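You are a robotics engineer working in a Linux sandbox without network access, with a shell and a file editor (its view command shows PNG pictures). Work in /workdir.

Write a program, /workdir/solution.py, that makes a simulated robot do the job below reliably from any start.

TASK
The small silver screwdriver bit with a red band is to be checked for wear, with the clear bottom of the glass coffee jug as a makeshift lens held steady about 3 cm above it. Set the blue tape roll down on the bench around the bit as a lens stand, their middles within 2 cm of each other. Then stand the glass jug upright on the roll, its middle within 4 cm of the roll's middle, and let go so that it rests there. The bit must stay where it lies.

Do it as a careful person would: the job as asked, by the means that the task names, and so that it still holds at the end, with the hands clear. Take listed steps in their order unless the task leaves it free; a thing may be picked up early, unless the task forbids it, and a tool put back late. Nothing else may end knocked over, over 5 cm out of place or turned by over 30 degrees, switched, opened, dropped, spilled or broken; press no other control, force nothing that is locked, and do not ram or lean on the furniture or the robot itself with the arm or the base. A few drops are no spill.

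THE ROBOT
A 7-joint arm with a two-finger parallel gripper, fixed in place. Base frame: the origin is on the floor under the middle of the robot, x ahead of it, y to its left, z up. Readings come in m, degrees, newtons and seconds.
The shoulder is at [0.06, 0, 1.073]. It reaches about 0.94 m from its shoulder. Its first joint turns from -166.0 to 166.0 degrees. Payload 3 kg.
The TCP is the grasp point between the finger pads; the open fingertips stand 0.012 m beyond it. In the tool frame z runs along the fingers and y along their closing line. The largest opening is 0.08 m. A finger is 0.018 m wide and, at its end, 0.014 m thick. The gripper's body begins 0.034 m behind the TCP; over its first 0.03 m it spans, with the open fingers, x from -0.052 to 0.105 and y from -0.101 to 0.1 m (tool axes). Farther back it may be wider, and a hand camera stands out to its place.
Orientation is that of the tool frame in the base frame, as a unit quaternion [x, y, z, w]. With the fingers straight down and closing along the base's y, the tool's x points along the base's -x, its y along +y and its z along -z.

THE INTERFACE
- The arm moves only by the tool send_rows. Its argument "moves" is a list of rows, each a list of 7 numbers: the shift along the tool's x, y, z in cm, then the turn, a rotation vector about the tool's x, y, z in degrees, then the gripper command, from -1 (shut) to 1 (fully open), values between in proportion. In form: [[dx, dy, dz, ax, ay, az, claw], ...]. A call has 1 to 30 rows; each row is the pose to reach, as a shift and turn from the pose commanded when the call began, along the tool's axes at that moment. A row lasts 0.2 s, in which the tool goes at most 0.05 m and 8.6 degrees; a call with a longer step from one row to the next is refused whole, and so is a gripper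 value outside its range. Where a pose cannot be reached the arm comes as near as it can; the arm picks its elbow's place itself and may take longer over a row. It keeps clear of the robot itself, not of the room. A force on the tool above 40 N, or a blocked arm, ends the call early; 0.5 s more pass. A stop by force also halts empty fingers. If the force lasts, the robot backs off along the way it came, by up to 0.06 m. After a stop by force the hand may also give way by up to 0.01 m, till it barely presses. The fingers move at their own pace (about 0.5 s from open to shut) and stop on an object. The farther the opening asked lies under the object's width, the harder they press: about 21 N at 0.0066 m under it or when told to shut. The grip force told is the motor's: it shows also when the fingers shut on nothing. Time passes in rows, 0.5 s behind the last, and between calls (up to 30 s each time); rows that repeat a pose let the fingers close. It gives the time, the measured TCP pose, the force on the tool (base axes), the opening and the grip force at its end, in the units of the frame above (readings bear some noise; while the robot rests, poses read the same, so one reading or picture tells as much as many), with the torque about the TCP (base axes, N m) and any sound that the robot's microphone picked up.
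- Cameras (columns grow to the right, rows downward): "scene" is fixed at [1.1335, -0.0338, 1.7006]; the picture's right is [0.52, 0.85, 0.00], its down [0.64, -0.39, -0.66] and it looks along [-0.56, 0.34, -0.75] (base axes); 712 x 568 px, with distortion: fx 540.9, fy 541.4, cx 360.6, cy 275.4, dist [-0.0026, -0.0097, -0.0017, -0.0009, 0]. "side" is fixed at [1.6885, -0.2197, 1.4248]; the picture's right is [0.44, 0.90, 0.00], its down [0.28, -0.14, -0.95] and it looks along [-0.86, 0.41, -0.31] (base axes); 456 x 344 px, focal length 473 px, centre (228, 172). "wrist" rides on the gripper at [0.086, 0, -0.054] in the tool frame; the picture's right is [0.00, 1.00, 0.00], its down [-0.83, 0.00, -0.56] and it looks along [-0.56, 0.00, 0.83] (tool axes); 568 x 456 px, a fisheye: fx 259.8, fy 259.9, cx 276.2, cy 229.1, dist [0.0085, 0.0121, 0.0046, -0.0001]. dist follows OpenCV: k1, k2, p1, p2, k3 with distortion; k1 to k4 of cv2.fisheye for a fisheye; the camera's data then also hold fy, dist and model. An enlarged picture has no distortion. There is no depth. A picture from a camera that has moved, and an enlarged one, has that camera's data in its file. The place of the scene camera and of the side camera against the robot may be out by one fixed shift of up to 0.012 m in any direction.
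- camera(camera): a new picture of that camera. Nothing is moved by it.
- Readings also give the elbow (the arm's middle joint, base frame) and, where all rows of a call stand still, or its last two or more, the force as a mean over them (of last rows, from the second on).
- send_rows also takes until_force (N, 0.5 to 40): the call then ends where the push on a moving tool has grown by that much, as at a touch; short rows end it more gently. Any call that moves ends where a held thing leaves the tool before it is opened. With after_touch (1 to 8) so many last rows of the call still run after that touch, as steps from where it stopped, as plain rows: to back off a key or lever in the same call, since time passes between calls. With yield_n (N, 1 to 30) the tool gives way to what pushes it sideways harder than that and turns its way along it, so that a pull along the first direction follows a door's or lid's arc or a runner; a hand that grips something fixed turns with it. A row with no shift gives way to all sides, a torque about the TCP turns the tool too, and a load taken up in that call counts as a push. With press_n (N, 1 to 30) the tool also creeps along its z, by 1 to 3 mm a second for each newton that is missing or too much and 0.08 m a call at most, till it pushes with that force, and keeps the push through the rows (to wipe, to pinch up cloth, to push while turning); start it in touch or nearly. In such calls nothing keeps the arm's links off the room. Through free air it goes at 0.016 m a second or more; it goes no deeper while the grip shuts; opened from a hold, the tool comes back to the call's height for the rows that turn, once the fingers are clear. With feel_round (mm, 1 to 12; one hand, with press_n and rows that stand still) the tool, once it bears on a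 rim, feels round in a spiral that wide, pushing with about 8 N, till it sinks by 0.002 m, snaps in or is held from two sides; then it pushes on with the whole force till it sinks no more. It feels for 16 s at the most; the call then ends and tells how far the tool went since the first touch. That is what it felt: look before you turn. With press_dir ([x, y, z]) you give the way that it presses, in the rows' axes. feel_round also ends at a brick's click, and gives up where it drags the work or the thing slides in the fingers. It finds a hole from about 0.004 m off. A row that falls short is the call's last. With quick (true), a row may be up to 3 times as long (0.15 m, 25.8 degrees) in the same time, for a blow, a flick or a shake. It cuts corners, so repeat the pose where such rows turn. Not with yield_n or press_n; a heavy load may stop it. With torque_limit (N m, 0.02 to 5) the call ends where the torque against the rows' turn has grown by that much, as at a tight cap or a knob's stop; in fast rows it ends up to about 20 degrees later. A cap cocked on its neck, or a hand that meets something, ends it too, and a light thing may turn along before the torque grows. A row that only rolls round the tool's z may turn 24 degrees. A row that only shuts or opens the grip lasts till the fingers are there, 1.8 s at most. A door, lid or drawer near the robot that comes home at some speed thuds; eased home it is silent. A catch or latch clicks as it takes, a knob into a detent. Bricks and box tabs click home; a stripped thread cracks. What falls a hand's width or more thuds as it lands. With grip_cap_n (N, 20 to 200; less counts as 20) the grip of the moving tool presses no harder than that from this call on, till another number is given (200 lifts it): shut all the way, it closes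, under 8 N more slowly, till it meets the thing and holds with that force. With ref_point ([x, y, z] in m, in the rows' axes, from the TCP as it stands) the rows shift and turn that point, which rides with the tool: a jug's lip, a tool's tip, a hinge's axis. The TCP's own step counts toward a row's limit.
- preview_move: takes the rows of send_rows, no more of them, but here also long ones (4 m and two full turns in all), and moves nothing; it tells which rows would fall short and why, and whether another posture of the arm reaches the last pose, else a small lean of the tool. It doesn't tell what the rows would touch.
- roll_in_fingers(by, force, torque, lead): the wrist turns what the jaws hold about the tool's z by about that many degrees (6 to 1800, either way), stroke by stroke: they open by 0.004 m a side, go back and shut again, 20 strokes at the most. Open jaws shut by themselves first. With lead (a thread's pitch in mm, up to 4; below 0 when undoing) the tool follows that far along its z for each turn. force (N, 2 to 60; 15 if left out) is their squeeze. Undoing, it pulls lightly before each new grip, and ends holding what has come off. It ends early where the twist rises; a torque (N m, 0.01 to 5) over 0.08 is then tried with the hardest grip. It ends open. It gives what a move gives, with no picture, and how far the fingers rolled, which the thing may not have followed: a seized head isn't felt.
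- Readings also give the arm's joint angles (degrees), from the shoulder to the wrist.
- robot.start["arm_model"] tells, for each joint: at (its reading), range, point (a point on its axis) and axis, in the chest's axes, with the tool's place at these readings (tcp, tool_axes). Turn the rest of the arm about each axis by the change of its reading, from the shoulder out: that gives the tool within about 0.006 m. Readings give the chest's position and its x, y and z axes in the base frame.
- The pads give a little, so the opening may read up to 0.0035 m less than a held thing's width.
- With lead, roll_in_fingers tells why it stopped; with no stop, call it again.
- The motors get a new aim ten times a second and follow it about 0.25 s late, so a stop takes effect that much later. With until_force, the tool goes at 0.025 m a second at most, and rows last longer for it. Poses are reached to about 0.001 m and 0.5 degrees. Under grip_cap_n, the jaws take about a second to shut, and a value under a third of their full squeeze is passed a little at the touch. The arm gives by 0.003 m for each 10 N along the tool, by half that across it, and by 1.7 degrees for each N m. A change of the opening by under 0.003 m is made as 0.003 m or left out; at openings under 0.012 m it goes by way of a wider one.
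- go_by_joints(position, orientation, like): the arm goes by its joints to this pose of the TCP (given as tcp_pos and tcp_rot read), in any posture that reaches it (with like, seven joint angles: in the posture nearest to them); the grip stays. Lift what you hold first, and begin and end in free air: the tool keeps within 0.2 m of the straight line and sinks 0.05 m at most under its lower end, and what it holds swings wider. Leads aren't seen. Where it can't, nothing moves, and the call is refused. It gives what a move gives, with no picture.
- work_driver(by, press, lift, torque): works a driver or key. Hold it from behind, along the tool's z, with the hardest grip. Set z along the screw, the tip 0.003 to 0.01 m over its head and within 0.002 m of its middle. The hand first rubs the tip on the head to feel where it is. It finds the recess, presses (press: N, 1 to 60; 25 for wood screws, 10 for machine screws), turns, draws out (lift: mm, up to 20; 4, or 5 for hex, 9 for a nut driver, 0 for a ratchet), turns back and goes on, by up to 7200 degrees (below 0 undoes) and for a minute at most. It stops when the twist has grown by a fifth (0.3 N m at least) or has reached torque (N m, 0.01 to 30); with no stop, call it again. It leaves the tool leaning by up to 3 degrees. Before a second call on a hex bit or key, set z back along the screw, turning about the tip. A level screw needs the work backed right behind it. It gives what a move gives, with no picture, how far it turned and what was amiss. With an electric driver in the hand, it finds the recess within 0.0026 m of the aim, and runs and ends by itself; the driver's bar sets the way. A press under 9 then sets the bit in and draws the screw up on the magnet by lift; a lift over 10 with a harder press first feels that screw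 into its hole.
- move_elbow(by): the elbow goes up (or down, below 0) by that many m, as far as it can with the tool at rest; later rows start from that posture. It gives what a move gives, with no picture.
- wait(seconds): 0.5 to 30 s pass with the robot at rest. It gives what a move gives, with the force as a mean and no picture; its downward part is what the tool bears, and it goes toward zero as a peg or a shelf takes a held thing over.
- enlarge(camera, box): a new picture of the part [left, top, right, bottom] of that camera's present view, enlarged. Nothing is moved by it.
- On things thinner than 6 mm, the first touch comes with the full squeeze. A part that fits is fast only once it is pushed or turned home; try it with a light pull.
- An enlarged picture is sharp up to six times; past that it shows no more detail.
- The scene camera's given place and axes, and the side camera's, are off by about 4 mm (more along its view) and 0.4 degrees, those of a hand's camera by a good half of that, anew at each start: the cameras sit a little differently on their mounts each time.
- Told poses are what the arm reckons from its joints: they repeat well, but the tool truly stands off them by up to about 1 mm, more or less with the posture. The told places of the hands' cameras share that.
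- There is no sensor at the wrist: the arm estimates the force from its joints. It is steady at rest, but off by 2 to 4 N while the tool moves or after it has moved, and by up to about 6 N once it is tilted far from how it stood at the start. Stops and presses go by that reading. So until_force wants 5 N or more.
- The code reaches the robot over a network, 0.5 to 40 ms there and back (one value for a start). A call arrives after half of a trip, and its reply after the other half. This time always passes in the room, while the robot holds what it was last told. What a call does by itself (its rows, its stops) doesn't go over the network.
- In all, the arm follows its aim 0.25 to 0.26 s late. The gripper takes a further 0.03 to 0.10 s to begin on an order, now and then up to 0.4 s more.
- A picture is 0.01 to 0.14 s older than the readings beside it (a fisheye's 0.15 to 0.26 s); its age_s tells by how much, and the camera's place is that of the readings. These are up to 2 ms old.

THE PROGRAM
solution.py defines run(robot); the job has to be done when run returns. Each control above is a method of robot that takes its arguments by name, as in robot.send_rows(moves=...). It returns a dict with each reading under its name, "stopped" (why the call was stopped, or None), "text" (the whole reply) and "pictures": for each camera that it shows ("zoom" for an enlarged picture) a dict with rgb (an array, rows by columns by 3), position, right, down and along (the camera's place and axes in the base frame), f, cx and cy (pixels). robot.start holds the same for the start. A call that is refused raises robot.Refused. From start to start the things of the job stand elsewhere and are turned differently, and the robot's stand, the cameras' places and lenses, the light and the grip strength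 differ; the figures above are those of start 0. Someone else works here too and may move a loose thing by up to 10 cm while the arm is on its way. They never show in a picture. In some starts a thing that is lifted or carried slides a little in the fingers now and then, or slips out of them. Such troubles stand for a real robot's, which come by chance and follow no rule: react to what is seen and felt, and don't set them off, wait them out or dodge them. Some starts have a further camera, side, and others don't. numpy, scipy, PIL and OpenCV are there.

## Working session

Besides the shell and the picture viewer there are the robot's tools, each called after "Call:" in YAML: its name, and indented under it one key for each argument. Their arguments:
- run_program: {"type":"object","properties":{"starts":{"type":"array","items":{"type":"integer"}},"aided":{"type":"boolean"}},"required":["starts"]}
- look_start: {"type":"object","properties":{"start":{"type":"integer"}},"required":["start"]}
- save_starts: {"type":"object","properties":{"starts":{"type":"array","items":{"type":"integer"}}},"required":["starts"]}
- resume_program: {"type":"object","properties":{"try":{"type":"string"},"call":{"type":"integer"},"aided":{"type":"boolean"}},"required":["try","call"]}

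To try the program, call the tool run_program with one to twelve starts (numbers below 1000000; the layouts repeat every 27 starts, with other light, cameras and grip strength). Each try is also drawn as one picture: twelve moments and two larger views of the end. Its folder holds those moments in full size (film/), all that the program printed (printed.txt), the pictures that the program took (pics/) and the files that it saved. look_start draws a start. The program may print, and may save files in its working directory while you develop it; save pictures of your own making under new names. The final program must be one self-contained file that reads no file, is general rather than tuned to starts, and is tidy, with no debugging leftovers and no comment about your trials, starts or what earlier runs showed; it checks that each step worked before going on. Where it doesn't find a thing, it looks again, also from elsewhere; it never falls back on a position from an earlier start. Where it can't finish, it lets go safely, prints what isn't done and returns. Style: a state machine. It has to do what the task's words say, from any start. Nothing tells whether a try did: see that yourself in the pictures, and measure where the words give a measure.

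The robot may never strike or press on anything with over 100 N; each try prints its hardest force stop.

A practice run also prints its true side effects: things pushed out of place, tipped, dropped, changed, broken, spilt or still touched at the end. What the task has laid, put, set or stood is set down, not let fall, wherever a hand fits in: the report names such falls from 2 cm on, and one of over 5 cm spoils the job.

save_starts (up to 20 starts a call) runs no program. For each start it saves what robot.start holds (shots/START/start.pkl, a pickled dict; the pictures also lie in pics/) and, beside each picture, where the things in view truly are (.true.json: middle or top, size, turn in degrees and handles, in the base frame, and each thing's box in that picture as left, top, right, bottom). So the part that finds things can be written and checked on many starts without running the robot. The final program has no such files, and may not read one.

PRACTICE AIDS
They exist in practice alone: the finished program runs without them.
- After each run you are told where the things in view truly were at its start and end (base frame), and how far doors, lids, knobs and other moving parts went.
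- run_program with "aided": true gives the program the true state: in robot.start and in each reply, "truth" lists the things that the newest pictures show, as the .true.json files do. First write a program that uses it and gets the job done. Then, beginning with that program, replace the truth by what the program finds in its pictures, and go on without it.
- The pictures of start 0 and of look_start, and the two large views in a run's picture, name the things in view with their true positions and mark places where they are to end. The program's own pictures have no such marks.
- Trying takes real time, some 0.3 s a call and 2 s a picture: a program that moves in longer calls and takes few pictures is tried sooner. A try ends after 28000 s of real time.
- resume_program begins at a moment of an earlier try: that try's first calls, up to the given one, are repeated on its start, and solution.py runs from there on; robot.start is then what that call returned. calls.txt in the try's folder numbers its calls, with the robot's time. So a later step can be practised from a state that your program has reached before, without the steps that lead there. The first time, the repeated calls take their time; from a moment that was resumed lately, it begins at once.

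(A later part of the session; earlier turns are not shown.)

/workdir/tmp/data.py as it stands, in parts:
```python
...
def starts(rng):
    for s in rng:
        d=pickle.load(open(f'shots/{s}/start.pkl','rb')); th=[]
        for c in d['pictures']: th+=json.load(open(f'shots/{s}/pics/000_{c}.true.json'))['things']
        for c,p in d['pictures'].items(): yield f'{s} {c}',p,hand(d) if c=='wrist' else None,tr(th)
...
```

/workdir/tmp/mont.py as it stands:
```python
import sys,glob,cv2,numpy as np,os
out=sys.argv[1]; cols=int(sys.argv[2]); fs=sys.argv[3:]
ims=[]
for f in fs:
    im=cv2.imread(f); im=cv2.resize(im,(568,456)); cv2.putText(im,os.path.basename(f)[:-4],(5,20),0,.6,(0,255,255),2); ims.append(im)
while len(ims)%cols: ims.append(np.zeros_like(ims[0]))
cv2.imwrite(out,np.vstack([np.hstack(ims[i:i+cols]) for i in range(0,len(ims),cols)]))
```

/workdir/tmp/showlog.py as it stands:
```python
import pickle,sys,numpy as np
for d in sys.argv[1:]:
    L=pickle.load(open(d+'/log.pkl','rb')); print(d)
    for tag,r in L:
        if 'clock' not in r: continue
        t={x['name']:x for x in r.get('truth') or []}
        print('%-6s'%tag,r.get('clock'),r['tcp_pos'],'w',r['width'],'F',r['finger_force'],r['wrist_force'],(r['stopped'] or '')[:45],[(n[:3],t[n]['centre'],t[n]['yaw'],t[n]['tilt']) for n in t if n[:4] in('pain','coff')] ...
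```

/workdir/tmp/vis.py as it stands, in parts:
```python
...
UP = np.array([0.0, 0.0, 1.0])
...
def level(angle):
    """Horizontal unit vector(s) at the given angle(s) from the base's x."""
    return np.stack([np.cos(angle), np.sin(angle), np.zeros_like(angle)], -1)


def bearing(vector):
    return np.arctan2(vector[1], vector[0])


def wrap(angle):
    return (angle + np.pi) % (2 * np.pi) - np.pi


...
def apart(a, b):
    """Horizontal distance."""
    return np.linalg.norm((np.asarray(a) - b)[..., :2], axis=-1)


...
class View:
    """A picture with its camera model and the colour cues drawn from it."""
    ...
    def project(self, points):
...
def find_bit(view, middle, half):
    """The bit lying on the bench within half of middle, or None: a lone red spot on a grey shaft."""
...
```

View /workdir/start0/pics/000_scene.png

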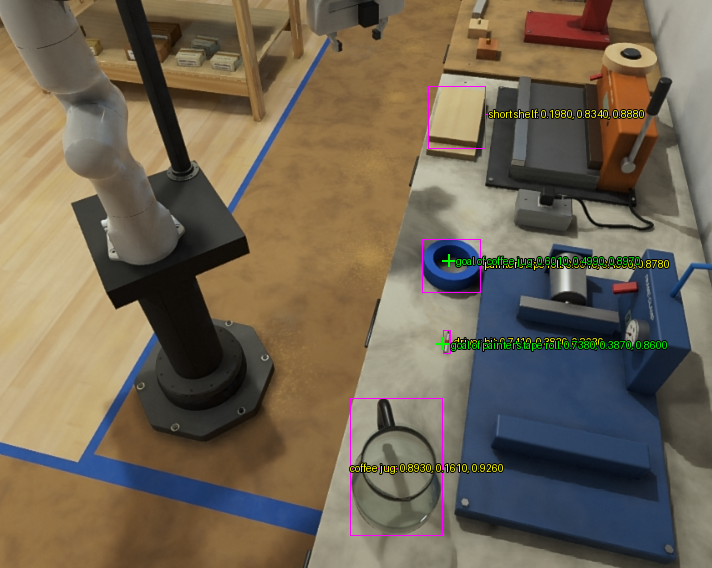

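```bash
cd /workdir && ls runs/004_start3 runs/004_start3/pics && python3 tmp/showlog.py runs/003_start0 runs/004_start3 | cut -c1-260; cat tmp/geo.py; cat shots/0/pics/000_scene.true.json | head -c 3000
```

```text
runs/004_start3:
calls.txt
film
film.png
log.pkl
pics
printed.txt
solution.py

runs/004_start3/pics:
000_scene.json
000_scene.png
000_side.json
000_side.png
000_wrist.json
000_wrist.png
002_wrist.json
002_wrist.png
004_wrist.json
004_wrist.png
005_zoom.json
005_zoom.png
008_wrist.json
008_wrist.png
010_wrist.json
010_wrist.png
013_wrist.json
013_wrist.png
016_wrist.json
016_wrist.png
019_wrist.json
019_wrist.png
024_wrist.json
024_wrist.png
028_wrist.json
028_wrist.png
030_wrist.json
030_wrist.png
035_wrist.json
035_wrist.png
037_wrist.json
037_wrist.png
038_scene.json
038_scene.png
042_wrist.json
042_wrist.png
043_scene.json
043_scene.png
045_wrist.json
045_wrist.png
048_wrist.json
048_wrist.png
runs/003_start0
start  0.0 [0.2236, 0.5131, 1.1873] w 0.0801 F 0.0 [0.0, 0.0, 0.0]  [('pai', [0.601, 0.499, 0.878], -11.0, 0), ('cof', [0.893, 0.161, 0.926], 159.0, 0)] []
move   4.2 [0.7238, 0.3736, 1.062] w 0.0801 F 0.0 [-1.8, 0.0, 0.3]  [('pai', [0.601, 0.499, 0.878], -11.0, 0), ('cof', [0.893, 0.161, 0.926], 159.0, 0)] []
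move   5.5 [0.7403, 0.3814, 0.9593] w 0.0801 F 0.0 [-2.0, 0.9, 0.1]  [('pai', [0.601, 0.499, 0.878], -11.0, 0), ('cof', [0.893, 0.161, 0.926], 159.0, 0)] []
move   7.6 [0.6004, 0.4992, 0.9791] w 0.0801 F 0.1 [-0.4, 0.0, -2.0]  [('pai', [0.601, 0.499, 0.878], -11.0, 0), ('cof', [0.893, 0.161, 0.926], 159.0, 0)] []
move   8.9 [0.5701, 0.5339, 0.92] w 0.0441 F 0.1 [-0.8, 0.4, -0.4]  [('pai', [0.601, 0.499, 0.878], -11.0, 0), ('cof', [0.893, 0.161, 0.926], 159.0, 0)] []
move   11.0 [0.5697, 0.5335, 0.8809] w 0.0441 F 0.1 [-1.9, -0.5, 0.5]  [('pai', [0.601, 0.499, 0.878], -11.0, 0), ('cof', [0.893, 0.161, 0.926], 159.0, 0)] []
grip   12.3 [0.5686, 0.5335, 0.8809] w 0.0222 F 21.1 [-1.7, -0.9, -0.2]  [('pai', [0.598, 0.501, 0.878], -12.0, 0), ('cof', [0.893, 0.161, 0.926], 159.0, 0)] []
move   13.4 [0.57, 0.5334, 0.9019] w 0.0222 F 21.0 [-0.4, -0.7, 0.8]  [('pai', [0.597, 0.499, 0.878], -14.0, 0), ('cof', [0.893, 0.161, 0.926], 159.0, 0)] []
wait   14.5 [0.57, 0.5334, 0.9019] w 0.0219 F 20.4 [-0.1, -1.2, 0.1]  [('pai', [0.598, 0.499, 0.878], -14.0, 0), ('cof', [0.893, 0.161, 0.926], 159.0, 0)] []
move   17.0 [0.7038, 0.4125, 0.902] w 0.0219 F 21.0 [-0.4, 0.1, 3.2]  [('pai', [0.732, 0.377, 0.878], -14.0, 0), ('cof', [0.893, 0.161, 0.926], 159.0, 0)] []
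move   18.1 [0.7038, 0.4122, 0.9019] w 0.0219 F 21.1 [-1.4, 0.5, 1.2] stopped in row 3: the force on the tool chang [('pai', [0.732, 0.377, 0.878], -14.0, 0), ('cof', [0.893, 0.161, 0.926], 159.0, 0)] []
grip   19.4 [0.7038, 0.4122, 0.9019] w 0.0438 F 0.1 [-1.2, 0.8, 0.5]  [('pai', [0.732, 0.377, 0.878], -14.0, 0), ('cof', [0.893, 0.161, 0.926], 159.0, 0)] []
move   20.6 [0.7045, 0.413, 0.9795] w 0.0438 F 0.1 [-1.0, 0.1, 0.3]  [('pai', [0.732, 0.377, 0.878], -14.0, 0), ('cof', [0.893, 0.161, 0.926], 159.0, 0)] []
move   22.3 [0.7031, 0.4119, 1.1094] w 0.0438 F 0.0 [1.1, 0.1, 0.0]  [('pai', [0.732, 0.377, 0.878], -14.0, 0), ('cof', [0.893, 0.161, 0.926], 159.0, 0)] []
move   24.9 [0.8167, 0.1369, 1.1002] w 0.0438 F 0.0 [-1.4, -0.6, -0.5]  [('pai', [0.732, 0.377, 0.878], -14.0, 0), ('cof', [0.893, 0.161, 0.926], 159.0, 0)] []
move   26.6 [0.902, 0.1065, 1.0298] w 0.0399 F 0.1 [-0.6, -0.4, 0.8]  [('pai', [0.732, 0.377, 0.878], -14.0, 0), ('cof', [0.893, 0.161, 0.926], 159.0, 0)] []
move   29.2 [0.9016, 0.1062, 0.9803] w 0.0399 F 0.1 [-1.2, -1.4, 2.7]  [('pai', [0.732, 0.377, 0.878], -14.0, 0), ('cof', [0.893, 0.161, 0.926], 159.0, 0)] []
wait   30.2 [0.9016, 0.106, 0.9804] w 0.0399 F 0.1 [-1.2, -1.4, 2.5]  [('pai', [0.732, 0.377, 0.878], -14.0, 0), ('cof', [0.893, 0.161, 0.926], 159.0, 0)] []
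grip   31.5 [0.9015, 0.1063, 0.9806] w 0.006 F 20.7 [-0.3, -1.0, 3.3]  [('pai', [0.732, 0.377, 0.878], -14.0, 0), ('cof', [0.897, 0.16, 0.926], 154.0, 0)] []
move   32.8 [0.9024, 0.1055, 0.9995] w 0.006 F 20.6 [-2.3, -0.9, -3.2]  [('pai', [0.732, 0.377, 0.878], -14.0, 0), ('cof', [0.898, 0.159, 0.945], 154.0, 1)] []
wait   33.9 [0.9025, 0.1057, 0.9994] w 0.006 F 20.9 [-2.2, -0.9, -3.3]  [('pai', [0.732, 0.377, 0.878], -14.0, 0), ('cof', [0.898, 0.159, 0.944], 154.0, 1)] []
move   35.0 [0.9015, 0.1063, 1.0285] w 0.0 F 16.2 [-3.0, -0.4, 0.8] stopped in row 4: the held thing left the too [('pai', [0.732, 0.377, 0.878], -14.0, 0), ('cof', [0.901, 0.147, 0.926], 163.0, 0)] []
move   38.6 [0.7235, 0.3314, 1.0302] w 0.0 F 16.8 [-2.7, 0.2, -0.4]  [('pai', [0.732, 0.377, 0.878], -14.0, 0), ('cof', [0.901, 0.147, 0.926], 163.0, 0)] []
move   40.3 [0.7236, 0.3319, 1.0094] w 0.0 F 16.2 [-1.4, 0.5, 0.8]  [('pai', [0.732, 0.377, 0.878], -14.0, 0), ('cof', [0.901, 0.147, 0.926], 163.0, 0)] []
grip   41.7 [0.7236, 0.332, 1.0094] w 0.0399 F 0.1 [-1.4, 0.5, 0.6]  [('pai', [0.732, 0.377, 0.878], -14.0, 0), ('cof', [0.901, 0.147, 0.926], 163.0, 0)] []
move   43.0 [0.7237, 0.332, 1.1103] w 0.0399 F 0.1 [-2.3, 0.5, 0.7]  [('pai', [0.732, 0.377, 0.878], -14.0, 0), ('cof', [0.901, 0.147, 0.926], 163.0, 0)] []
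runs/004_start3
start  0.0 [0.5532, 0.0121, 1.1422] w 0.0801 F 0.0 [0.0, 0.0, 0.0]  [('pai', [0.468, 0.471, 0.878], 102.0, 0), ('cof', [0.767, 0.223, 0.926], -89.0, 0)] []
move   3.2 [0.6189, 0.3865, 1.0595] w 0.0801 F 0.1 [-2.2, 1.3, -0.7]  [('pai', [0.468, 0.471, 0.878], 102.0, 0), ('cof', [0.767, 0.223, 0.926], -89.0, 0)] []
move   4.5 [0.6347, 0.3988, 0.9606] w 0.0801 F 0.0 [-0.4, 0.5, 0.4]  [('pai', [0.468, 0.471, 0.878], 102.0, 0), ('cof', [0.767, 0.223, 0.926], -89.0, 0)] []
move   6.8 [0.4685, 0.4708, 0.9794] w 0.0801 F 0.0 [-0.9, 1.6, -0.8]  [('pai', [0.468, 0.471, 0.878], 102.0, 0), ('cof', [0.767, 0.223, 0.926], -89.0, 0)] []
move   7.9 [0.432, 0.5014, 0.9201] w 0.044 F 0.1 [0.1, 0.9, -0.5]  [('pai', [0.468, 0.471, 0.878], 102.0, 0), ('cof', [0.767, 0.223, 0.926], -89.0, 0)] []
move   10.0 [0.4322, 0.5017, 0.8813] w 0.044 F 0.0 [-0.3, 1.9, 0.1]  [('pai', [0.468, 0.471, 0.878], 102.0, 0), ('cof', [0.767, 0.223, 0.926], -89.0, 0)] []
grip   11.4 [0.4324, 0.5017, 0.8815] w 0.0221 F 28.9 [-0.9, 1.9, 2.0]  [('pai', [0.466, 0.473, 0.878], 102.0, 0), ('cof', [0.767, 0.223, 0.926], -89.0, 0)] []
move   12.3 [0.4323, 0.5016, 0.8997] w 0.0221 F 29.1 [-2.1, 1.1, -2.4]  [('pai', [0.466, 0.473, 0.896], 102.0, 0), ('cof', [0.767, 0.223, 0.926], -89.0, 0)] []
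wait   13.4 [0.4321, 0.5019, 0.9005] w 0.0221 F 28.9 [-0.4, 0.6, -3.4]  [('pai', [0.466, 0.473, 0.897], 102.0, 0), ('cof', [0.767, 0.223, 0.926], -89.0, 0)] []
move   15.9 [0.595, 0.4241, 0.9001] w 0.0221 F 28.7 [-1.7, 0.5, -1.4]  [('pai', [0.629, 0.396, 0.897], 102.0, 0), ('cof', [0.767, 0.223, 0.926], -89.0, 0)] []
move   17.9 [0.5948, 0.4242, 0.8814] w 0.0221 F 28.7 [-0.8, 1.0, 0.2] stopped in row 6: the force on the tool chang [('pai', [0.629, 0.395, 0.878], 102.0, 0), ('cof', [0.767, 0.223, 0.926], -89.0, 0)] []
grip   19.3 [0.5948, 0.4242, 0.8815] w 0.044 F 0.1 [-0.3, 1.3, -0.1]  [('pai', [0.628, 0.395, 0.878], 102.0, 0), ('cof', [0.767, 0.223, 0.926], -89.0, 0)] []
move   20.6 [0.5947, 0.4238, 0.9794] w 0.044 F 0.1 [-0.6, 1.9, -0.7]  [('pai', [0.628, 0.395, 0.878], 102.0, 0), ('cof', [0.767, 0.223, 0.926], -89.0, 0)] []
move   22.1 [0.5951, 0.4238, 1.1098] w 0.044 F 0.0 [-1.9, 2.4, -0.8]  [('pai', [0.628, 0.395, 0.878], 102.0, 0), ('cof', [0.767, 0.223, 0.926], -89.0, 0)] []
move   24.3 [0.6713, 0.2132, 1.1012] w 0.044 F 0.1 [0.4, 0.3, -0.5]  [('pai', [0.628, 0.395, 0.878], 102.0, 0), ('cof', [0.767, 0.223, 0.926], -89.0, 0)] []
move   26.1 [0.7307, 0.2765, 1.0297] w 0.04 F 0.0 [-1.1, 0.4, -0.6]  [('pai', [0.628, 0.395, 0.878], 102.0, 0), ('cof', [0.767, 0.223, 0.926], -89.0, 0)] []
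move   28.6 [0.7303, 0.2764, 0.979] w 0.04 F 0.1 [-2.1, -0.1, 0.6]  [('pai', [0.628, 0.395, 0.878], 102.0, 0), ('cof', [0.767, 0.223, 0.926], -89.0, 0)] []
wait   29.6 [0.7304, 0.2765, 0.9796] w 0.04 F 0.1 [-1.8, -0.2, 0.2]  [('pai', [0.628, 0.395, 0.878], 102.0, 0), ('cof', [0.767, 0.223, 0.926], -89.0, 0)] []
grip   30.9 [0.7302, 0.2765, 0.9796] w 0.0056 F 28.9 [-2.4, 1.8, 0.1]  [('pai', [0.628, 0.395, 0.878], 102.0, 0), ('cof', [0.767, 0.225, 0.926], -88.0, 0)] []
move   32.5 [0.7302, 0.2772, 1.0005] w 0.0056 F 28.7 [0.2, 0.6, -6.0]  [('pai', [0.628, 0.395, 0.878], 102.0, 0), ('cof', [0.767, 0.226, 0.947], -87.0, 1)] []
wait   33.6 [0.7302, 0.2773, 1.0003] w 0.0056 F 29.1 [-0.4, 0.4, -4.9]  [('pai', [0.628, 0.395, 0.878], 102.0, 0), ('cof', [0.768, 0.226, 0.947], -87.0, 1)] []
move   34.7 [0.7298, 0.2773, 1.0295] w 0.0056 F 29.4 [-2.5, 0.0, -4.2]  [('pai', [0.628, 0.395, 0.878], 102.0, 0), ('cof', [0.767, 0.226, 0.976], -87.0, 0)] []
move   37.5 [0.5942, 0.4243, 1.0301] w 0.0056 F 29.1 [-2.1, 0.4, -4.3]  [('pai', [0.628, 0.395, 0.878], 102.0, 0), ('cof', [0.631, 0.374, 0.976], -87.0, 1)] []
move   39.4 [0.5935, 0.4246, 1.0159] w 0.0056 F 29.2 [-1.2, 1.2, -3.2] stopped in row 6: the force on the tool chang [('pai', [0.628, 0.395, 0.878], 102.0, 0), ('cof', [0.631, 0.373, 0.962], -87.0, 0)] []
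grip   41.2 [0.5942, 0.4239, 1.0159] w 0.0395 F 0.1 [-1.3, 1.7, -1.3]  [('pai', [0.628, 0.395, 0.878], 102.0, 0), ('cof', [0.631, 0.373, 0.962], -87.0, 0)] []
move   42.5 [0.5926, 0.4242, 1.1101] w 0.0395 F 0.1 [-1.0, -0.1, -1.0]  [('pai', [0.628, 0.395, 0.878], 102.0, 0), ('cof', [0.631, 0.373, 0.962], -87.0, 0)] []
import numpy as np, cv2, pickle, json
class Cam:
    def __init__(s,p):
        s.rgb=p['rgb']; s.o=np.array(p['position'],float)
        s.R=np.array([p['right'],p['down'],p['along']],float)
        s.f=np.array([p['f'],p.get('fy',p['f'])]); s.c=np.array([p['cx'],p['cy']])
        s.model=p.get('model'); s.k=np.array(p.get('dist',[0]*5),float)
    def project(s,P):
        q=(np.asarray(P)-s.o)@s.R.T
        if s.model=='fisheye':
            r=np.hypot(q[...,0],q[...,1])+1e-12; t=np.arctan2(r,q[...,2]); t2=t*t; k=s.k
            d=t*(1+t2*(k[0]+t2*(k[1]+t2*(k[2]+t2*k[3]))))
            xy=q[...,:2]*(d/r)[...,None]
        else:
            xy=q[...,:2]/np.maximum(q[...,2:],1e-3); x,y=xy[...,0],xy[...,1]; r2=np.minimum(x*x+y*y,2); k=s.k
            g=1+r2*(k[0]+r2*(k[1]+r2*k[4]))
            xy=np.stack([x*g+2*k[2]*x*y+k[3]*(r2+2*x*x),y*g+k[2]*(r2+2*y*y)+2*k[3]*x*y],-1)
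        return xy*s.f+s.c
def truth(s):
    th={}
    for c in ['scene','wrist','side']:
        for t in json.load(open(f'shots/{s}/pics/000_{c}.true.json'))['things']: th[t['name']]=t
    return th
{"time_s": 0.0, "things": [{"name": "painter's tape roll", "centre": [0.601, 0.499, 0.878], "size": [0.112, 0.112, 0.036], "yaw": -11.0, "tilt": 0, "foot_top_z": [0.86, 0.896], "box": [422, 239, 480, 292]}, {"name": "gluing bench top", "top": [0.714, 0.332, 0.86], "size": [0.4, 0.16], "yaw": -45.0}, {"name": "coffee jug", "centre": [0.893, 0.161, 0.926], "size": [0.173, 0.128, 0.132], "yaw": 159.0, "tilt": 0, "foot_top_z": [0.86, 0.992], "handles": [[0.822, 0.188, 0.938]], "box": [350, 398, 442, 535]}, {"name": "driver bit", "centre": [0.741, 0.383, 0.863], "size": [0.041, 0.007, 0.006], "yaw": 135.0, "tilt": 0, "foot_top_z": [0.86, 0.866], "box": [443, 330, 450, 353]}, {"name": "short shelf", "centre": [0.198, 0.834, 0.888], "size": [0.24, 0.12, 0.019], "yaw": -45.0, "tilt": 0, "foot_top_z": [0.879, 0.898], "box": [428, 86, 485, 148]}]}
```

```bash
cd /workdir && python3 tmp/mont.py tmp/m.png 4 runs/004_start3/pics/0{02,08,10,13,16,19,24,28,30,35,42,48}_wrist.png
```

```text
(no output)
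```

View /workdir/tmp/m.png

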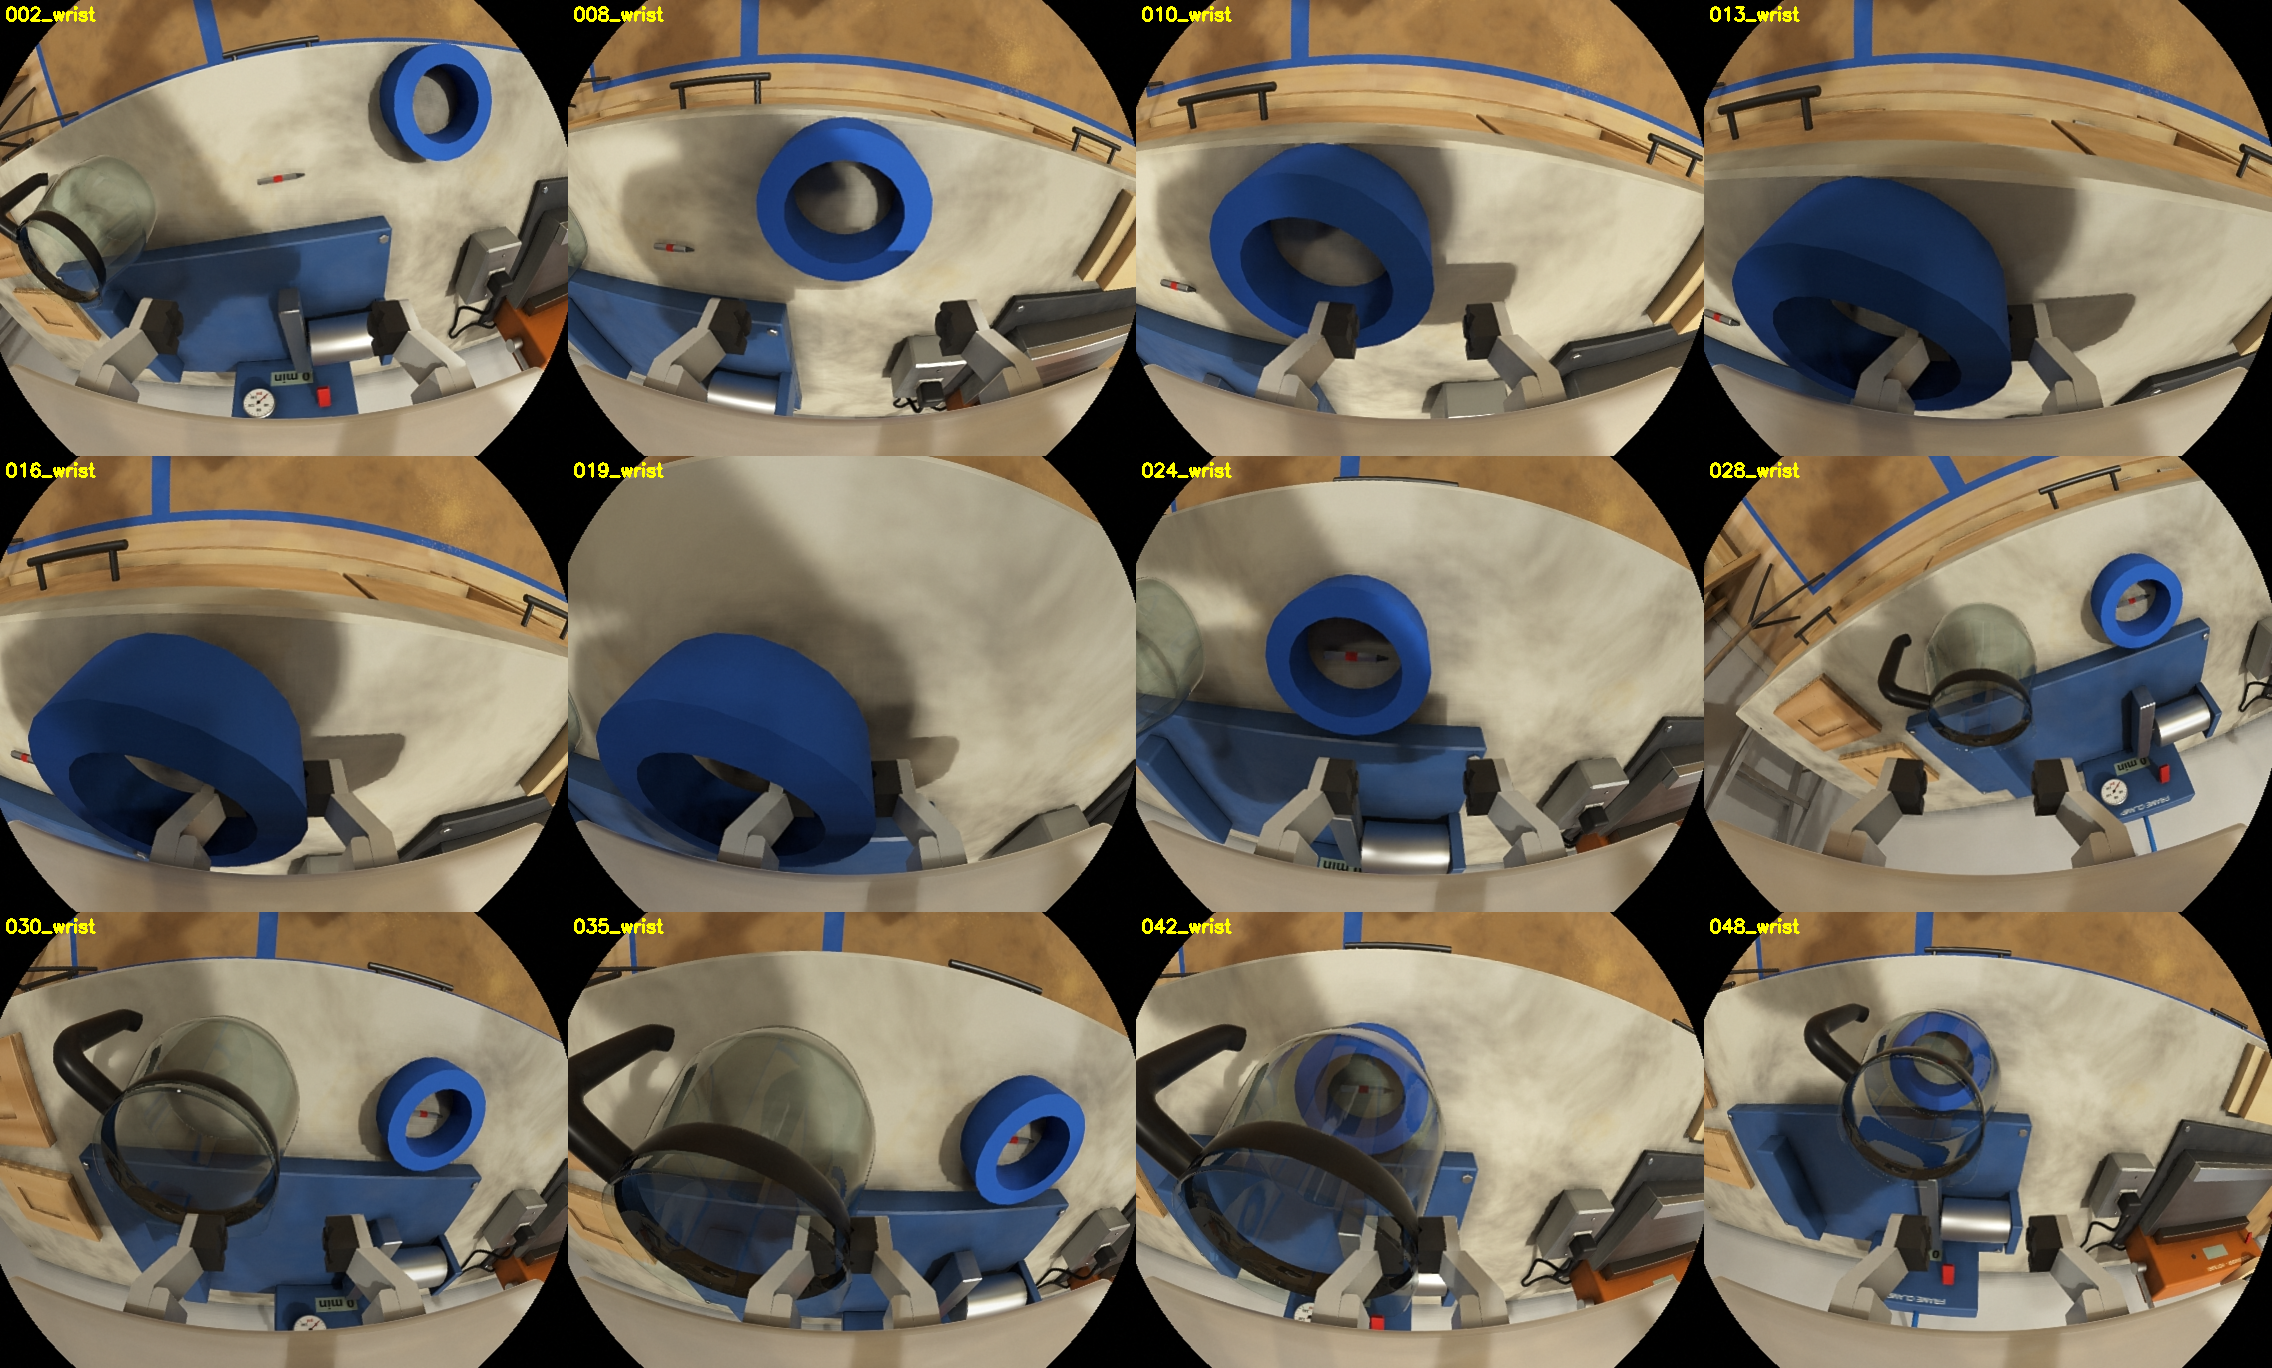

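```bash
cd /workdir && cat > tmp/lay.py <<'EOF'
import sys; sys.path.insert(0,'tmp')
from vis import *; from data import *
seen=set()
for name,p,h,t in starts(range(27)):
    s=name.split()[0]
    if s in seen: continue
    seen.add(s)
    top=t['top']; c=np.array(top['top']); y=np.radians(top['yaw'])
    u=level(y); v=np.cross(UP,u)
    if v@c<0: u,v=-u,-v
    f=lambda q:'(%.3f %.3f)'%((q-c)@u,(q-c)@v)
    tip=t['jug']+level(t['yaw'])*.109
    d=lambda q:apart(q,np.array([.06,0,0]))
    print(s,'roll',f(t['roll']),'bit',f(t['bit']),'jug',f(t['jug']),'tip',f(tip),'hv %.2f'%(level(t['yaw'])@v),'tip@goal v %.3f'%((t['bit']+level(t['yaw'])*.109-c)@v),'tip-bit %.3f'%apart(tip,t['bit']),'d %.2f %.2f %.2f'%(d(t['roll']),d(t['bit']),d(t['jug'])),'v0 %.2f'%((c-[.06,0,0])@v), 'hrel %.0f'%np.degrees(wrap(t['yaw']-bearing(t['jug']-[.06,0,0]))))
EOF
python3 tmp/lay.py; cat tmp/t3.py tmp/t1.py; python3 tmp/showlog.py runs/004_start1 runs/004_start2 | grep -o "('cof.*" | uniq
```

```text
0 roll (-0.198 0.038) bit (-0.017 0.055) jug (0.268 0.015) tip (0.168 -0.030) hv -0.41 tip@goal v 0.011 tip-bit 0.204 d 0.74 0.78 0.87 v0 0.70 hrel 149
1 roll (-0.235 0.013) bit (0.018 -0.017) jug (0.272 0.001) tip (0.272 -0.108) hv -1.00 tip@goal v -0.126 tip-bit 0.269 d 0.66 0.68 0.82 v0 0.65 hrel -142
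2 roll (-0.211 -0.016) bit (0.104 -0.011) jug (0.276 0.001) tip (0.276 -0.108) hv -1.00 tip@goal v -0.120 tip-bit 0.197 d 0.64 0.68 0.76 v0 0.65 hrel -148
3 roll (-0.272 -0.026) bit (-0.103 0.040) jug (0.098 0.026) tip (0.177 -0.050) hv -0.69 tip@goal v -0.035 tip-bit 0.294 d 0.62 0.70 0.75 v0 0.65 hrel -108
4 roll (-0.227 -0.006) bit (0.016 0.052) jug (0.222 0.011) tip (0.327 -0.019) hv -0.28 tip@goal v 0.022 tip-bit 0.320 d 0.69 0.77 0.81 v0 0.70 hrel -77
5 roll (-0.187 0.018) bit (-0.055 0.048) jug (0.210 0.037) tip (0.225 -0.071) hv -0.99 tip@goal v -0.060 tip-bit 0.304 d 0.72 0.76 0.83 v0 0.70 hrel -144
6 roll (-0.236 -0.001) bit (-0.005 0.029) jug (0.187 0.006) tip (0.174 -0.102) hv -0.99 tip@goal v -0.079 tip-bit 0.222 d 0.66 0.69 0.73 v0 0.65 hrel -161
7 roll (-0.258 0.012) bit (0.011 0.004) jug (0.199 0.001) tip (0.199 -0.108) hv -1.00 tip@goal v -0.105 tip-bit 0.219 d 0.66 0.69 0.78 v0 0.65 hrel -147
8 roll (-0.216 0.043) bit (-0.125 -0.012) jug (0.194 0.018) tip (0.147 -0.080) hv -0.90 tip@goal v -0.110 tip-bit 0.280 d 0.70 0.64 0.74 v0 0.65 hrel 180
9 roll (-0.228 -0.023) bit (-0.093 0.009) jug (0.195 0.001) tip (0.195 -0.108) hv -1.00 tip@goal v -0.100 tip-bit 0.311 d 0.62 0.67 0.77 v0 0.65 hrel -147
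10 roll (-0.216 -0.015) bit (-0.068 0.023) jug (0.293 0.005) tip (0.184 0.011) hv 0.05 tip@goal v 0.028 tip-bit 0.253 d 0.58 0.64 0.80 v0 0.60 hrel 128
11 roll (-0.261 -0.012) bit (-0.158 0.023) jug (0.176 0.001) tip (0.176 -0.108) hv -1.00 tip@goal v -0.086 tip-bit 0.359 d 0.69 0.72 0.78 v0 0.70 hrel -153
12 roll (-0.228 0.010) bit (0.038 0.045) jug (0.210 0.031) tip (0.168 -0.069) hv -0.92 tip@goal v -0.055 tip-bit 0.173 d 0.61 0.68 0.74 v0 0.60 hrel -171
13 roll (-0.250 0.023) bit (-0.142 -0.012) jug (0.169 -0.015) tip (0.111 0.078) hv 0.85 tip@goal v 0.080 tip-bit 0.269 d 0.72 0.69 0.77 v0 0.70 hrel 59
14 roll (-0.242 0.033) bit (-0.073 0.052) jug (0.225 -0.027) tip (0.117 -0.022) hv 0.05 tip@goal v 0.057 tip-bit 0.203 d 0.68 0.72 0.77 v0 0.65 hrel 123
15 roll (-0.135 0.003) bit (0.001 0.002) jug (0.252 0.043) tip (0.362 0.043) hv 0.00 tip@goal v 0.002 tip-bit 0.363 d 0.74 0.76 0.89 v0 0.74 hrel -62
16 roll (-0.221 -0.020) bit (-0.064 0.038) jug (0.212 0.025) tip (0.237 -0.081) hv -0.97 tip@goal v -0.068 tip-bit 0.323 d 0.68 0.75 0.85 v0 0.70 hrel -136
17 roll (-0.264 0.004) bit (-0.092 0.007) jug (0.177 0.002) tip (0.177 -0.107) hv -1.00 tip@goal v -0.102 tip-bit 0.293 d 0.70 0.72 0.81 v0 0.70 hrel -150
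18 roll (-0.221 0.028) bit (-0.008 0.028) jug (0.170 0.012) tip (0.277 0.035) hv 0.21 tip@goal v 0.051 tip-bit 0.286 d 0.68 0.69 0.72 v0 0.65 hrel -54
19 roll (-0.179 -0.019) bit (0.042 0.031) jug (0.278 0.011) tip (0.280 -0.098) hv -1.00 tip@goal v -0.078 tip-bit 0.270 d 0.68 0.76 0.84 v0 0.70 hrel -146
20 roll (-0.174 0.042) bit (0.120 0.054) jug (0.326 0.027) tip (0.253 -0.054) hv -0.74 tip@goal v -0.027 tip-bit 0.172 d 0.69 0.78 0.87 v0 0.65 hrel 177
21 roll (-0.215 -0.027) bit (-0.062 0.037) jug (0.206 -0.004) tip (0.098 0.008) hv 0.10 tip@goal v 0.049 tip-bit 0.162 d 0.67 0.74 0.79 v0 0.70 hrel 113
22 roll (-0.241 0.011) bit (-0.019 0.001) jug (0.160 -0.008) tip (0.197 0.095) hv 0.94 tip@goal v 0.103 tip-bit 0.236 d 0.66 0.68 0.75 v0 0.65 hrel 11
23 roll (-0.259 0.031) bit (-0.074 0.027) jug (0.187 0.011) tip (0.115 -0.072) hv -0.75 tip@goal v -0.055 tip-bit 0.213 d 0.68 0.68 0.75 v0 0.65 hrel 168
24 roll (-0.180 0.023) bit (0.051 0.006) jug (0.294 0.030) tip (0.236 -0.063) hv -0.85 tip@goal v -0.087 tip-bit 0.198 d 0.67 0.69 0.83 v0 0.65 hrel -177
25 roll (-0.243 -0.016) bit (-0.107 0.018) jug (0.229 0.002) tip (0.142 -0.064) hv -0.60 tip@goal v -0.048 tip-bit 0.262 d 0.63 0.68 0.79 v0 0.65 hrel 162
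26 roll (-0.181 0.040) bit (-0.070 0.023) jug (0.264 0.027) tip (0.255 -0.081) hv -1.00 tip@goal v -0.085 tip-bit 0.341 d 0.69 0.68 0.81 v0 0.65 hrel -152
import sys,time; sys.path.insert(0,'tmp')
from vis import *; from data import *
def f(s,t):
    if s is None: return 'None'.ljust(25)
    e=s.foot-t['bit']; u=level(t['bityaw'])
    return '%s e %5.1f %5.1f fit %.2f'%('  ' if apart(e,0)<.03 else 'XX',e@u*1000,e@np.cross(UP,u)*1000,s.fit)
o=[]
for name,p,h,t in starts(range(40)):
    if 'bit' not in t: print(name,'no bit'); continue
    t0=time.time(); v=View(p,h); c=np.array([.35,.35,0])
    o.append(name.split()[1][:2]+name.split()[0].ljust(3)+f(find_bit(v,c,.7),t))
for i in range(0,len(o),3): print(' | '.join(o[i:i+3]))
for name,p,h,t in logs('runs/00[34]_*'):
    if not any(k in name for k in ('bit','zoom','roll set','jug set','jug high')): continue
    t0=time.time(); v=View(p,h); b=find_bit(v,t['bit'],.15); e=None
    if 'bit' in name:
        e=find_plate_edge(v,b.foot,t['roll']); e=e and (np.degrees(bearing(e.normal)).round(1),round(e.offset-b.foot@e.normal+(t['bit']-t['top']['top'])@level(np.pi/4),4))
    print(name.ljust(30),f(b,t),e,'%.2f'%(time.time()-t0))
import sys,time; sys.path.insert(0,'tmp')
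from vis import *; from data import *
def f(s,t,yaw=None):
    if s is None: return 'None'.ljust(34)
    e=apart(s.foot,t)*1000
    return '%s e%5.0f fit %.2f sh %.2f'%('  ' if e<30 else 'XX',e,s.fit,s.shown)+(' h%5.0f'%np.degrees(wrap(s.handle-yaw)) if yaw is not None else '')
for name,p,h,t in starts(range(40)):
    t0=time.time(); v=View(p,h); c=np.array([.35,.35,0])
    print(name.ljust(9),'roll',f(find_roll(v,c,.7),t['roll']),'| jug',f(find_jug(v,c,.7),t['jug'],t['yaw']),'%.1fs'%(time.time()-t0))
('cof', [0.856, 0.09, 0.926], -135.0, 0)] []
('cof', [0.822, 0.143, 0.926], -139.0, 0)] []
('cof', [0.81, 0.154, 0.926], -143.0, 0)] []
('cof', [0.81, 0.155, 0.926], -143.0, 0)] []
('cof', [0.788, 0.158, 0.926], -135.0, 0)] []
('cof', [0.845, 0.137, 0.926], -133.0, 0)] []
```

```bash
cd /workdir && cat > tmp/st.py <<'EOF'
import pickle,numpy as np
for s in range(27):
    d=pickle.load(open(f'shots/{s}/start.pkl','rb')); print(s,d['tcp_pos'],d['tcp_rot'],d['joint angles'],list(d['pictures']))
print([ (j['range']) for j in d['arm_model']['joints']] if 'joints' in d['arm_model'] else d['arm_model'])
EOF
python3 tmp/st.py
cat > tmp/t5.py <<'EOF'
import sys,time; sys.path.insert(0,'tmp')
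from vis import *; from data import *
ims=[]
for name,p,h,t in starts(range(40)):
    if 'bit' not in t: continue
    v=View(p,h); b=find_bit(v,np.array([.06,0,0]),1.0)
    if b is None: print(name,'None'); continue
    if apart(b.foot,t['bit'])>.03:
        px=v.project(b.foot+UP*.004).astype(int); print(name,b.foot.round(2),'%.2f'%b.fit,px)
        im=cv2.copyMakeBorder(p['rgb'],40,40,40,40,0)[px[1]:px[1]+80,px[0]:px[0]+80]; im=cv2.resize(im,(240,240)); cv2.putText(im,name+' %.2f'%b.fit,(2,15),0,.5,(255,255,0)); ims.append(im)
while len(ims)%6: ims.append(ims[0]*0)
cv2.imwrite('tmp/m.png',np.vstack([np.hstack(ims[i:i+6]) for i in range(0,len(ims),6)])[...,::-1])
EOF
time python3 tmp/t5.py
```

```text
0 [0.2236, 0.5131, 1.1873] [0.0, 1.0, 0.001, 0.0] [71.7, -4.5, 0.6, 106.6, 0.0, 77.8, 72.3] ['scene', 'wrist', 'side']
1 [0.4115, 0.1948, 1.1954] [0.0, 1.0, 0.0, 0.0] [25.4, -28.6, 2.9, 128.9, 1.4, 79.7, 27.7] ['scene', 'wrist', 'side']
2 [0.4024, 0.1565, 1.1654] [-0.001, 1.0, 0.0, 0.0] [21.1, -33.3, 2.8, 136.9, 1.6, 76.4, 23.0] ['scene', 'wrist', 'side']
3 [0.5532, 0.0121, 1.1422] [0.0, 1.0, 0.0, 0.0] [0.7, -11.8, 0.7, 121.3, 0.2, 70.6, 1.3] ['scene', 'wrist', 'side']
4 [0.2895, 0.3679, 1.1295] [0.0, 1.0, 0.0, 0.0] [72.6, -22.8, -12.9, 133.0, -5.3, 69.3, 62.5] ['scene', 'wrist', 'side']
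5 [0.3735, 0.0649, 1.1496] [0.0, 1.0, 0.0, 0.0] [13.2, -44.1, -1.2, 146.3, -0.8, 77.8, 12.6] ['scene', 'wrist', 'side']
6 [0.2509, 0.4321, 1.2046] [0.0, 1.0, 0.0, 0.0] [64.2, -16.1, 1.7, 116.4, 0.5, 79.7, 65.8] ['scene', 'wrist', 'side']
7 [0.3872, 0.3142, 1.173] [0.001, 1.0, -0.001, -0.001] [42.3, -19.3, 1.4, 124.1, 0.5, 75.3, 43.5] ['scene', 'wrist', 'side']
8 [0.2958, 0.3836, 1.1546] [0.0, 1.0, 0.0, -0.001] [56.8, -19.7, 1.4, 127.1, 0.6, 72.6, 58.0] ['scene', 'wrist', 'side']
9 [0.2784, 0.2525, 1.1707] [0.001, 1.0, 0.0, 0.0] [6.0, -49.9, 30.7, 140.3, 23.0, 85.7, 25.2] ['scene', 'wrist', 'side']
10 [0.546, -0.0293, 1.1289] [0.0, 1.0, 0.0, 0.0] [-2.2, -12.6, -1.1, 124.0, -0.3, 68.6, -3.2] ['scene', 'wrist', 'side']
11 [0.4635, 0.0952, 1.2256] [-0.001, 1.0, 0.0, 0.001] [9.6, -26.1, 2.9, 122.4, 1.3, 83.6, 11.9] ['scene', 'wrist', 'side']
12 [0.394, 0.2516, 1.1259] [0.001, 1.0, 0.001, 0.0] [36.1, -24.8, 0.8, 136.0, 0.5, 68.8, 36.7] ['scene', 'wrist', 'side']
13 [0.1188, 0.3743, 1.1937] [0.0, 1.0, 0.0, 0.0] [77.2, -32.7, 3.0, 132.3, 1.6, 80.5, 79.4] ['scene', 'wrist', 'side']
14 [0.4799, 0.2503, 1.1765] [0.0, 1.0, 0.0, 0.0] [29.7, -13.2, 1.0, 117.6, 0.2, 75.5, 30.6] ['scene', 'wrist', 'side']
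15 [0.0092, 0.4311, 1.1267] [-0.001, 1.0, 0.0, 0.0] [57.5, -27.0, 34.1, 132.8, 15.7, 70.7, 83.3] ['scene', 'wrist', 'side']
16 [0.3659, -0.0833, 1.1798] [-0.001, 1.0, 0.001, 0.001] [-6.5, -44.8, -6.4, 142.1, -4.4, 82.5, -10.6] ['scene', 'wrist', 'side']
17 [0.4707, 0.28, 1.1829] [0.001, 1.0, 0.0, 0.001] [33.5, -11.8, 0.7, 115.3, 0.2, 76.4, 34.3] ['scene', 'wrist', 'side']
18 [0.3903, 0.1277, 1.1256] [0.0, 1.0, 0.0, 0.0] [19.1, -37.1, 1.7, 145.4, 1.1, 71.7, 20.1] ['scene', 'wrist', 'side']
19 [0.4344, -0.0761, 1.1555] [0.0, 1.0, 0.001, 0.0] [-9.3, -32.1, -1.8, 137.4, -0.9, 74.7, -10.6] ['scene', 'wrist', 'side']
20 [0.2351, 0.4419, 1.1816] [0.0, 1.0, 0.0, 0.0] [66.6, -15.6, 1.6, 119.3, 0.4, 76.3, 68.1] ['scene', 'wrist', 'side']
21 [0.4625, 0.2708, 1.2143] [0.0, 1.0, 0.0, -0.001] [32.5, -13.7, 1.3, 112.7, 0.4, 81.1, 33.7] ['scene', 'wrist', 'side']
22 [0.3874, 0.3043, 1.2004] [0.0, 1.0, 0.0, 0.0] [40.9, -20.6, 1.6, 121.3, 0.6, 79.2, 42.4] ['scene', 'wrist', 'side']
23 [0.2441, 0.4193, 1.168] [0.0, 1.0, 0.0, 0.0] [70.9, -18.6, -4.0, 124.1, -1.3, 74.4, 67.4] ['scene', 'wrist', 'side']
24 [0.4953, -0.0811, 1.1196] [0.0, 1.0, -0.001, 0.0] [-7.8, -20.2, -2.5, 132.7, -1.0, 67.4, -9.7] ['scene', 'wrist', 'side']
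25 [0.3917, 0.0911, 1.1836] [0.001, 1.0, 0.0, 0.0] [10.4, -39.4, 3.7, 138.4, 2.4, 80.9, 13.0] ['scene', 'wrist', 'side']
26 [0.3569, 0.2027, 1.1437] [0.0, 1.0, 0.0, 0.0] [32.1, -36.3, 1.8, 142.1, 1.2, 74.2, 33.2] ['scene', 'wrist', 'side']
{'at': [32.06, -36.28, 1.85, 142.14, 1.17, 74.17, 33.2], 'range': [[-164.0, 164.0], [-99.0, 99.0], [-164.0, 164.0], [6.0, 174.0], [-164.0, 164.0], [-33.0, 179.0], [-209.0, 119.0]], 'point': [[0.06, 0.0, 0.0], [0.06, 0.0, 0.0], [-0.0985, -0.0993, 0.2547], [-0.0436, -0.0617, 0.3035], [0.2834, 0.1545, 0.2779], [0.2834, 0.1545, 0.2779], [0.3569, 0.2027, 0.1708]], 'axis': [[0.0, 0.0, 1.0], [-0.5308, 0.8475, 0.0], [-0.5015, -0.3141, 0.8061], [-0.5525, 0.8333, -0.0191], [0.8045, 0.5272, -0.2734], [-0.548, 0.8365, 0.0005], [-0.0009, 0.0001, -1.0]], 'slides': [False, False, False, False, False, False, False], 'tcp': [0.3568, 0.2027, 0.0708], 'tool_axes': [[-1.0, -0.0005, 0.0009], [-0.0005, 1.0, 0.0001], [-0.0009, 0.0001, -1.0]]}
1 side [0.74 0.81 0.86] 0.44 [  9 239]
2 scene [0.69 0.77 0.86] 1.00 [708 342]
3 side [1.08 0.45 0.86] 1.00 [ 24 199]
11 side [0.64 0.14 0.86] 0.38 [228 265]
24 side [0.64 0.54 0.86] 0.44 [ 73 289]
29 scene [0.8  0.6  0.86] 1.00 [ 70 564]
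34 wrist None
real	1m39.150s
user	1m35.369s
sys	0m5.936s
```

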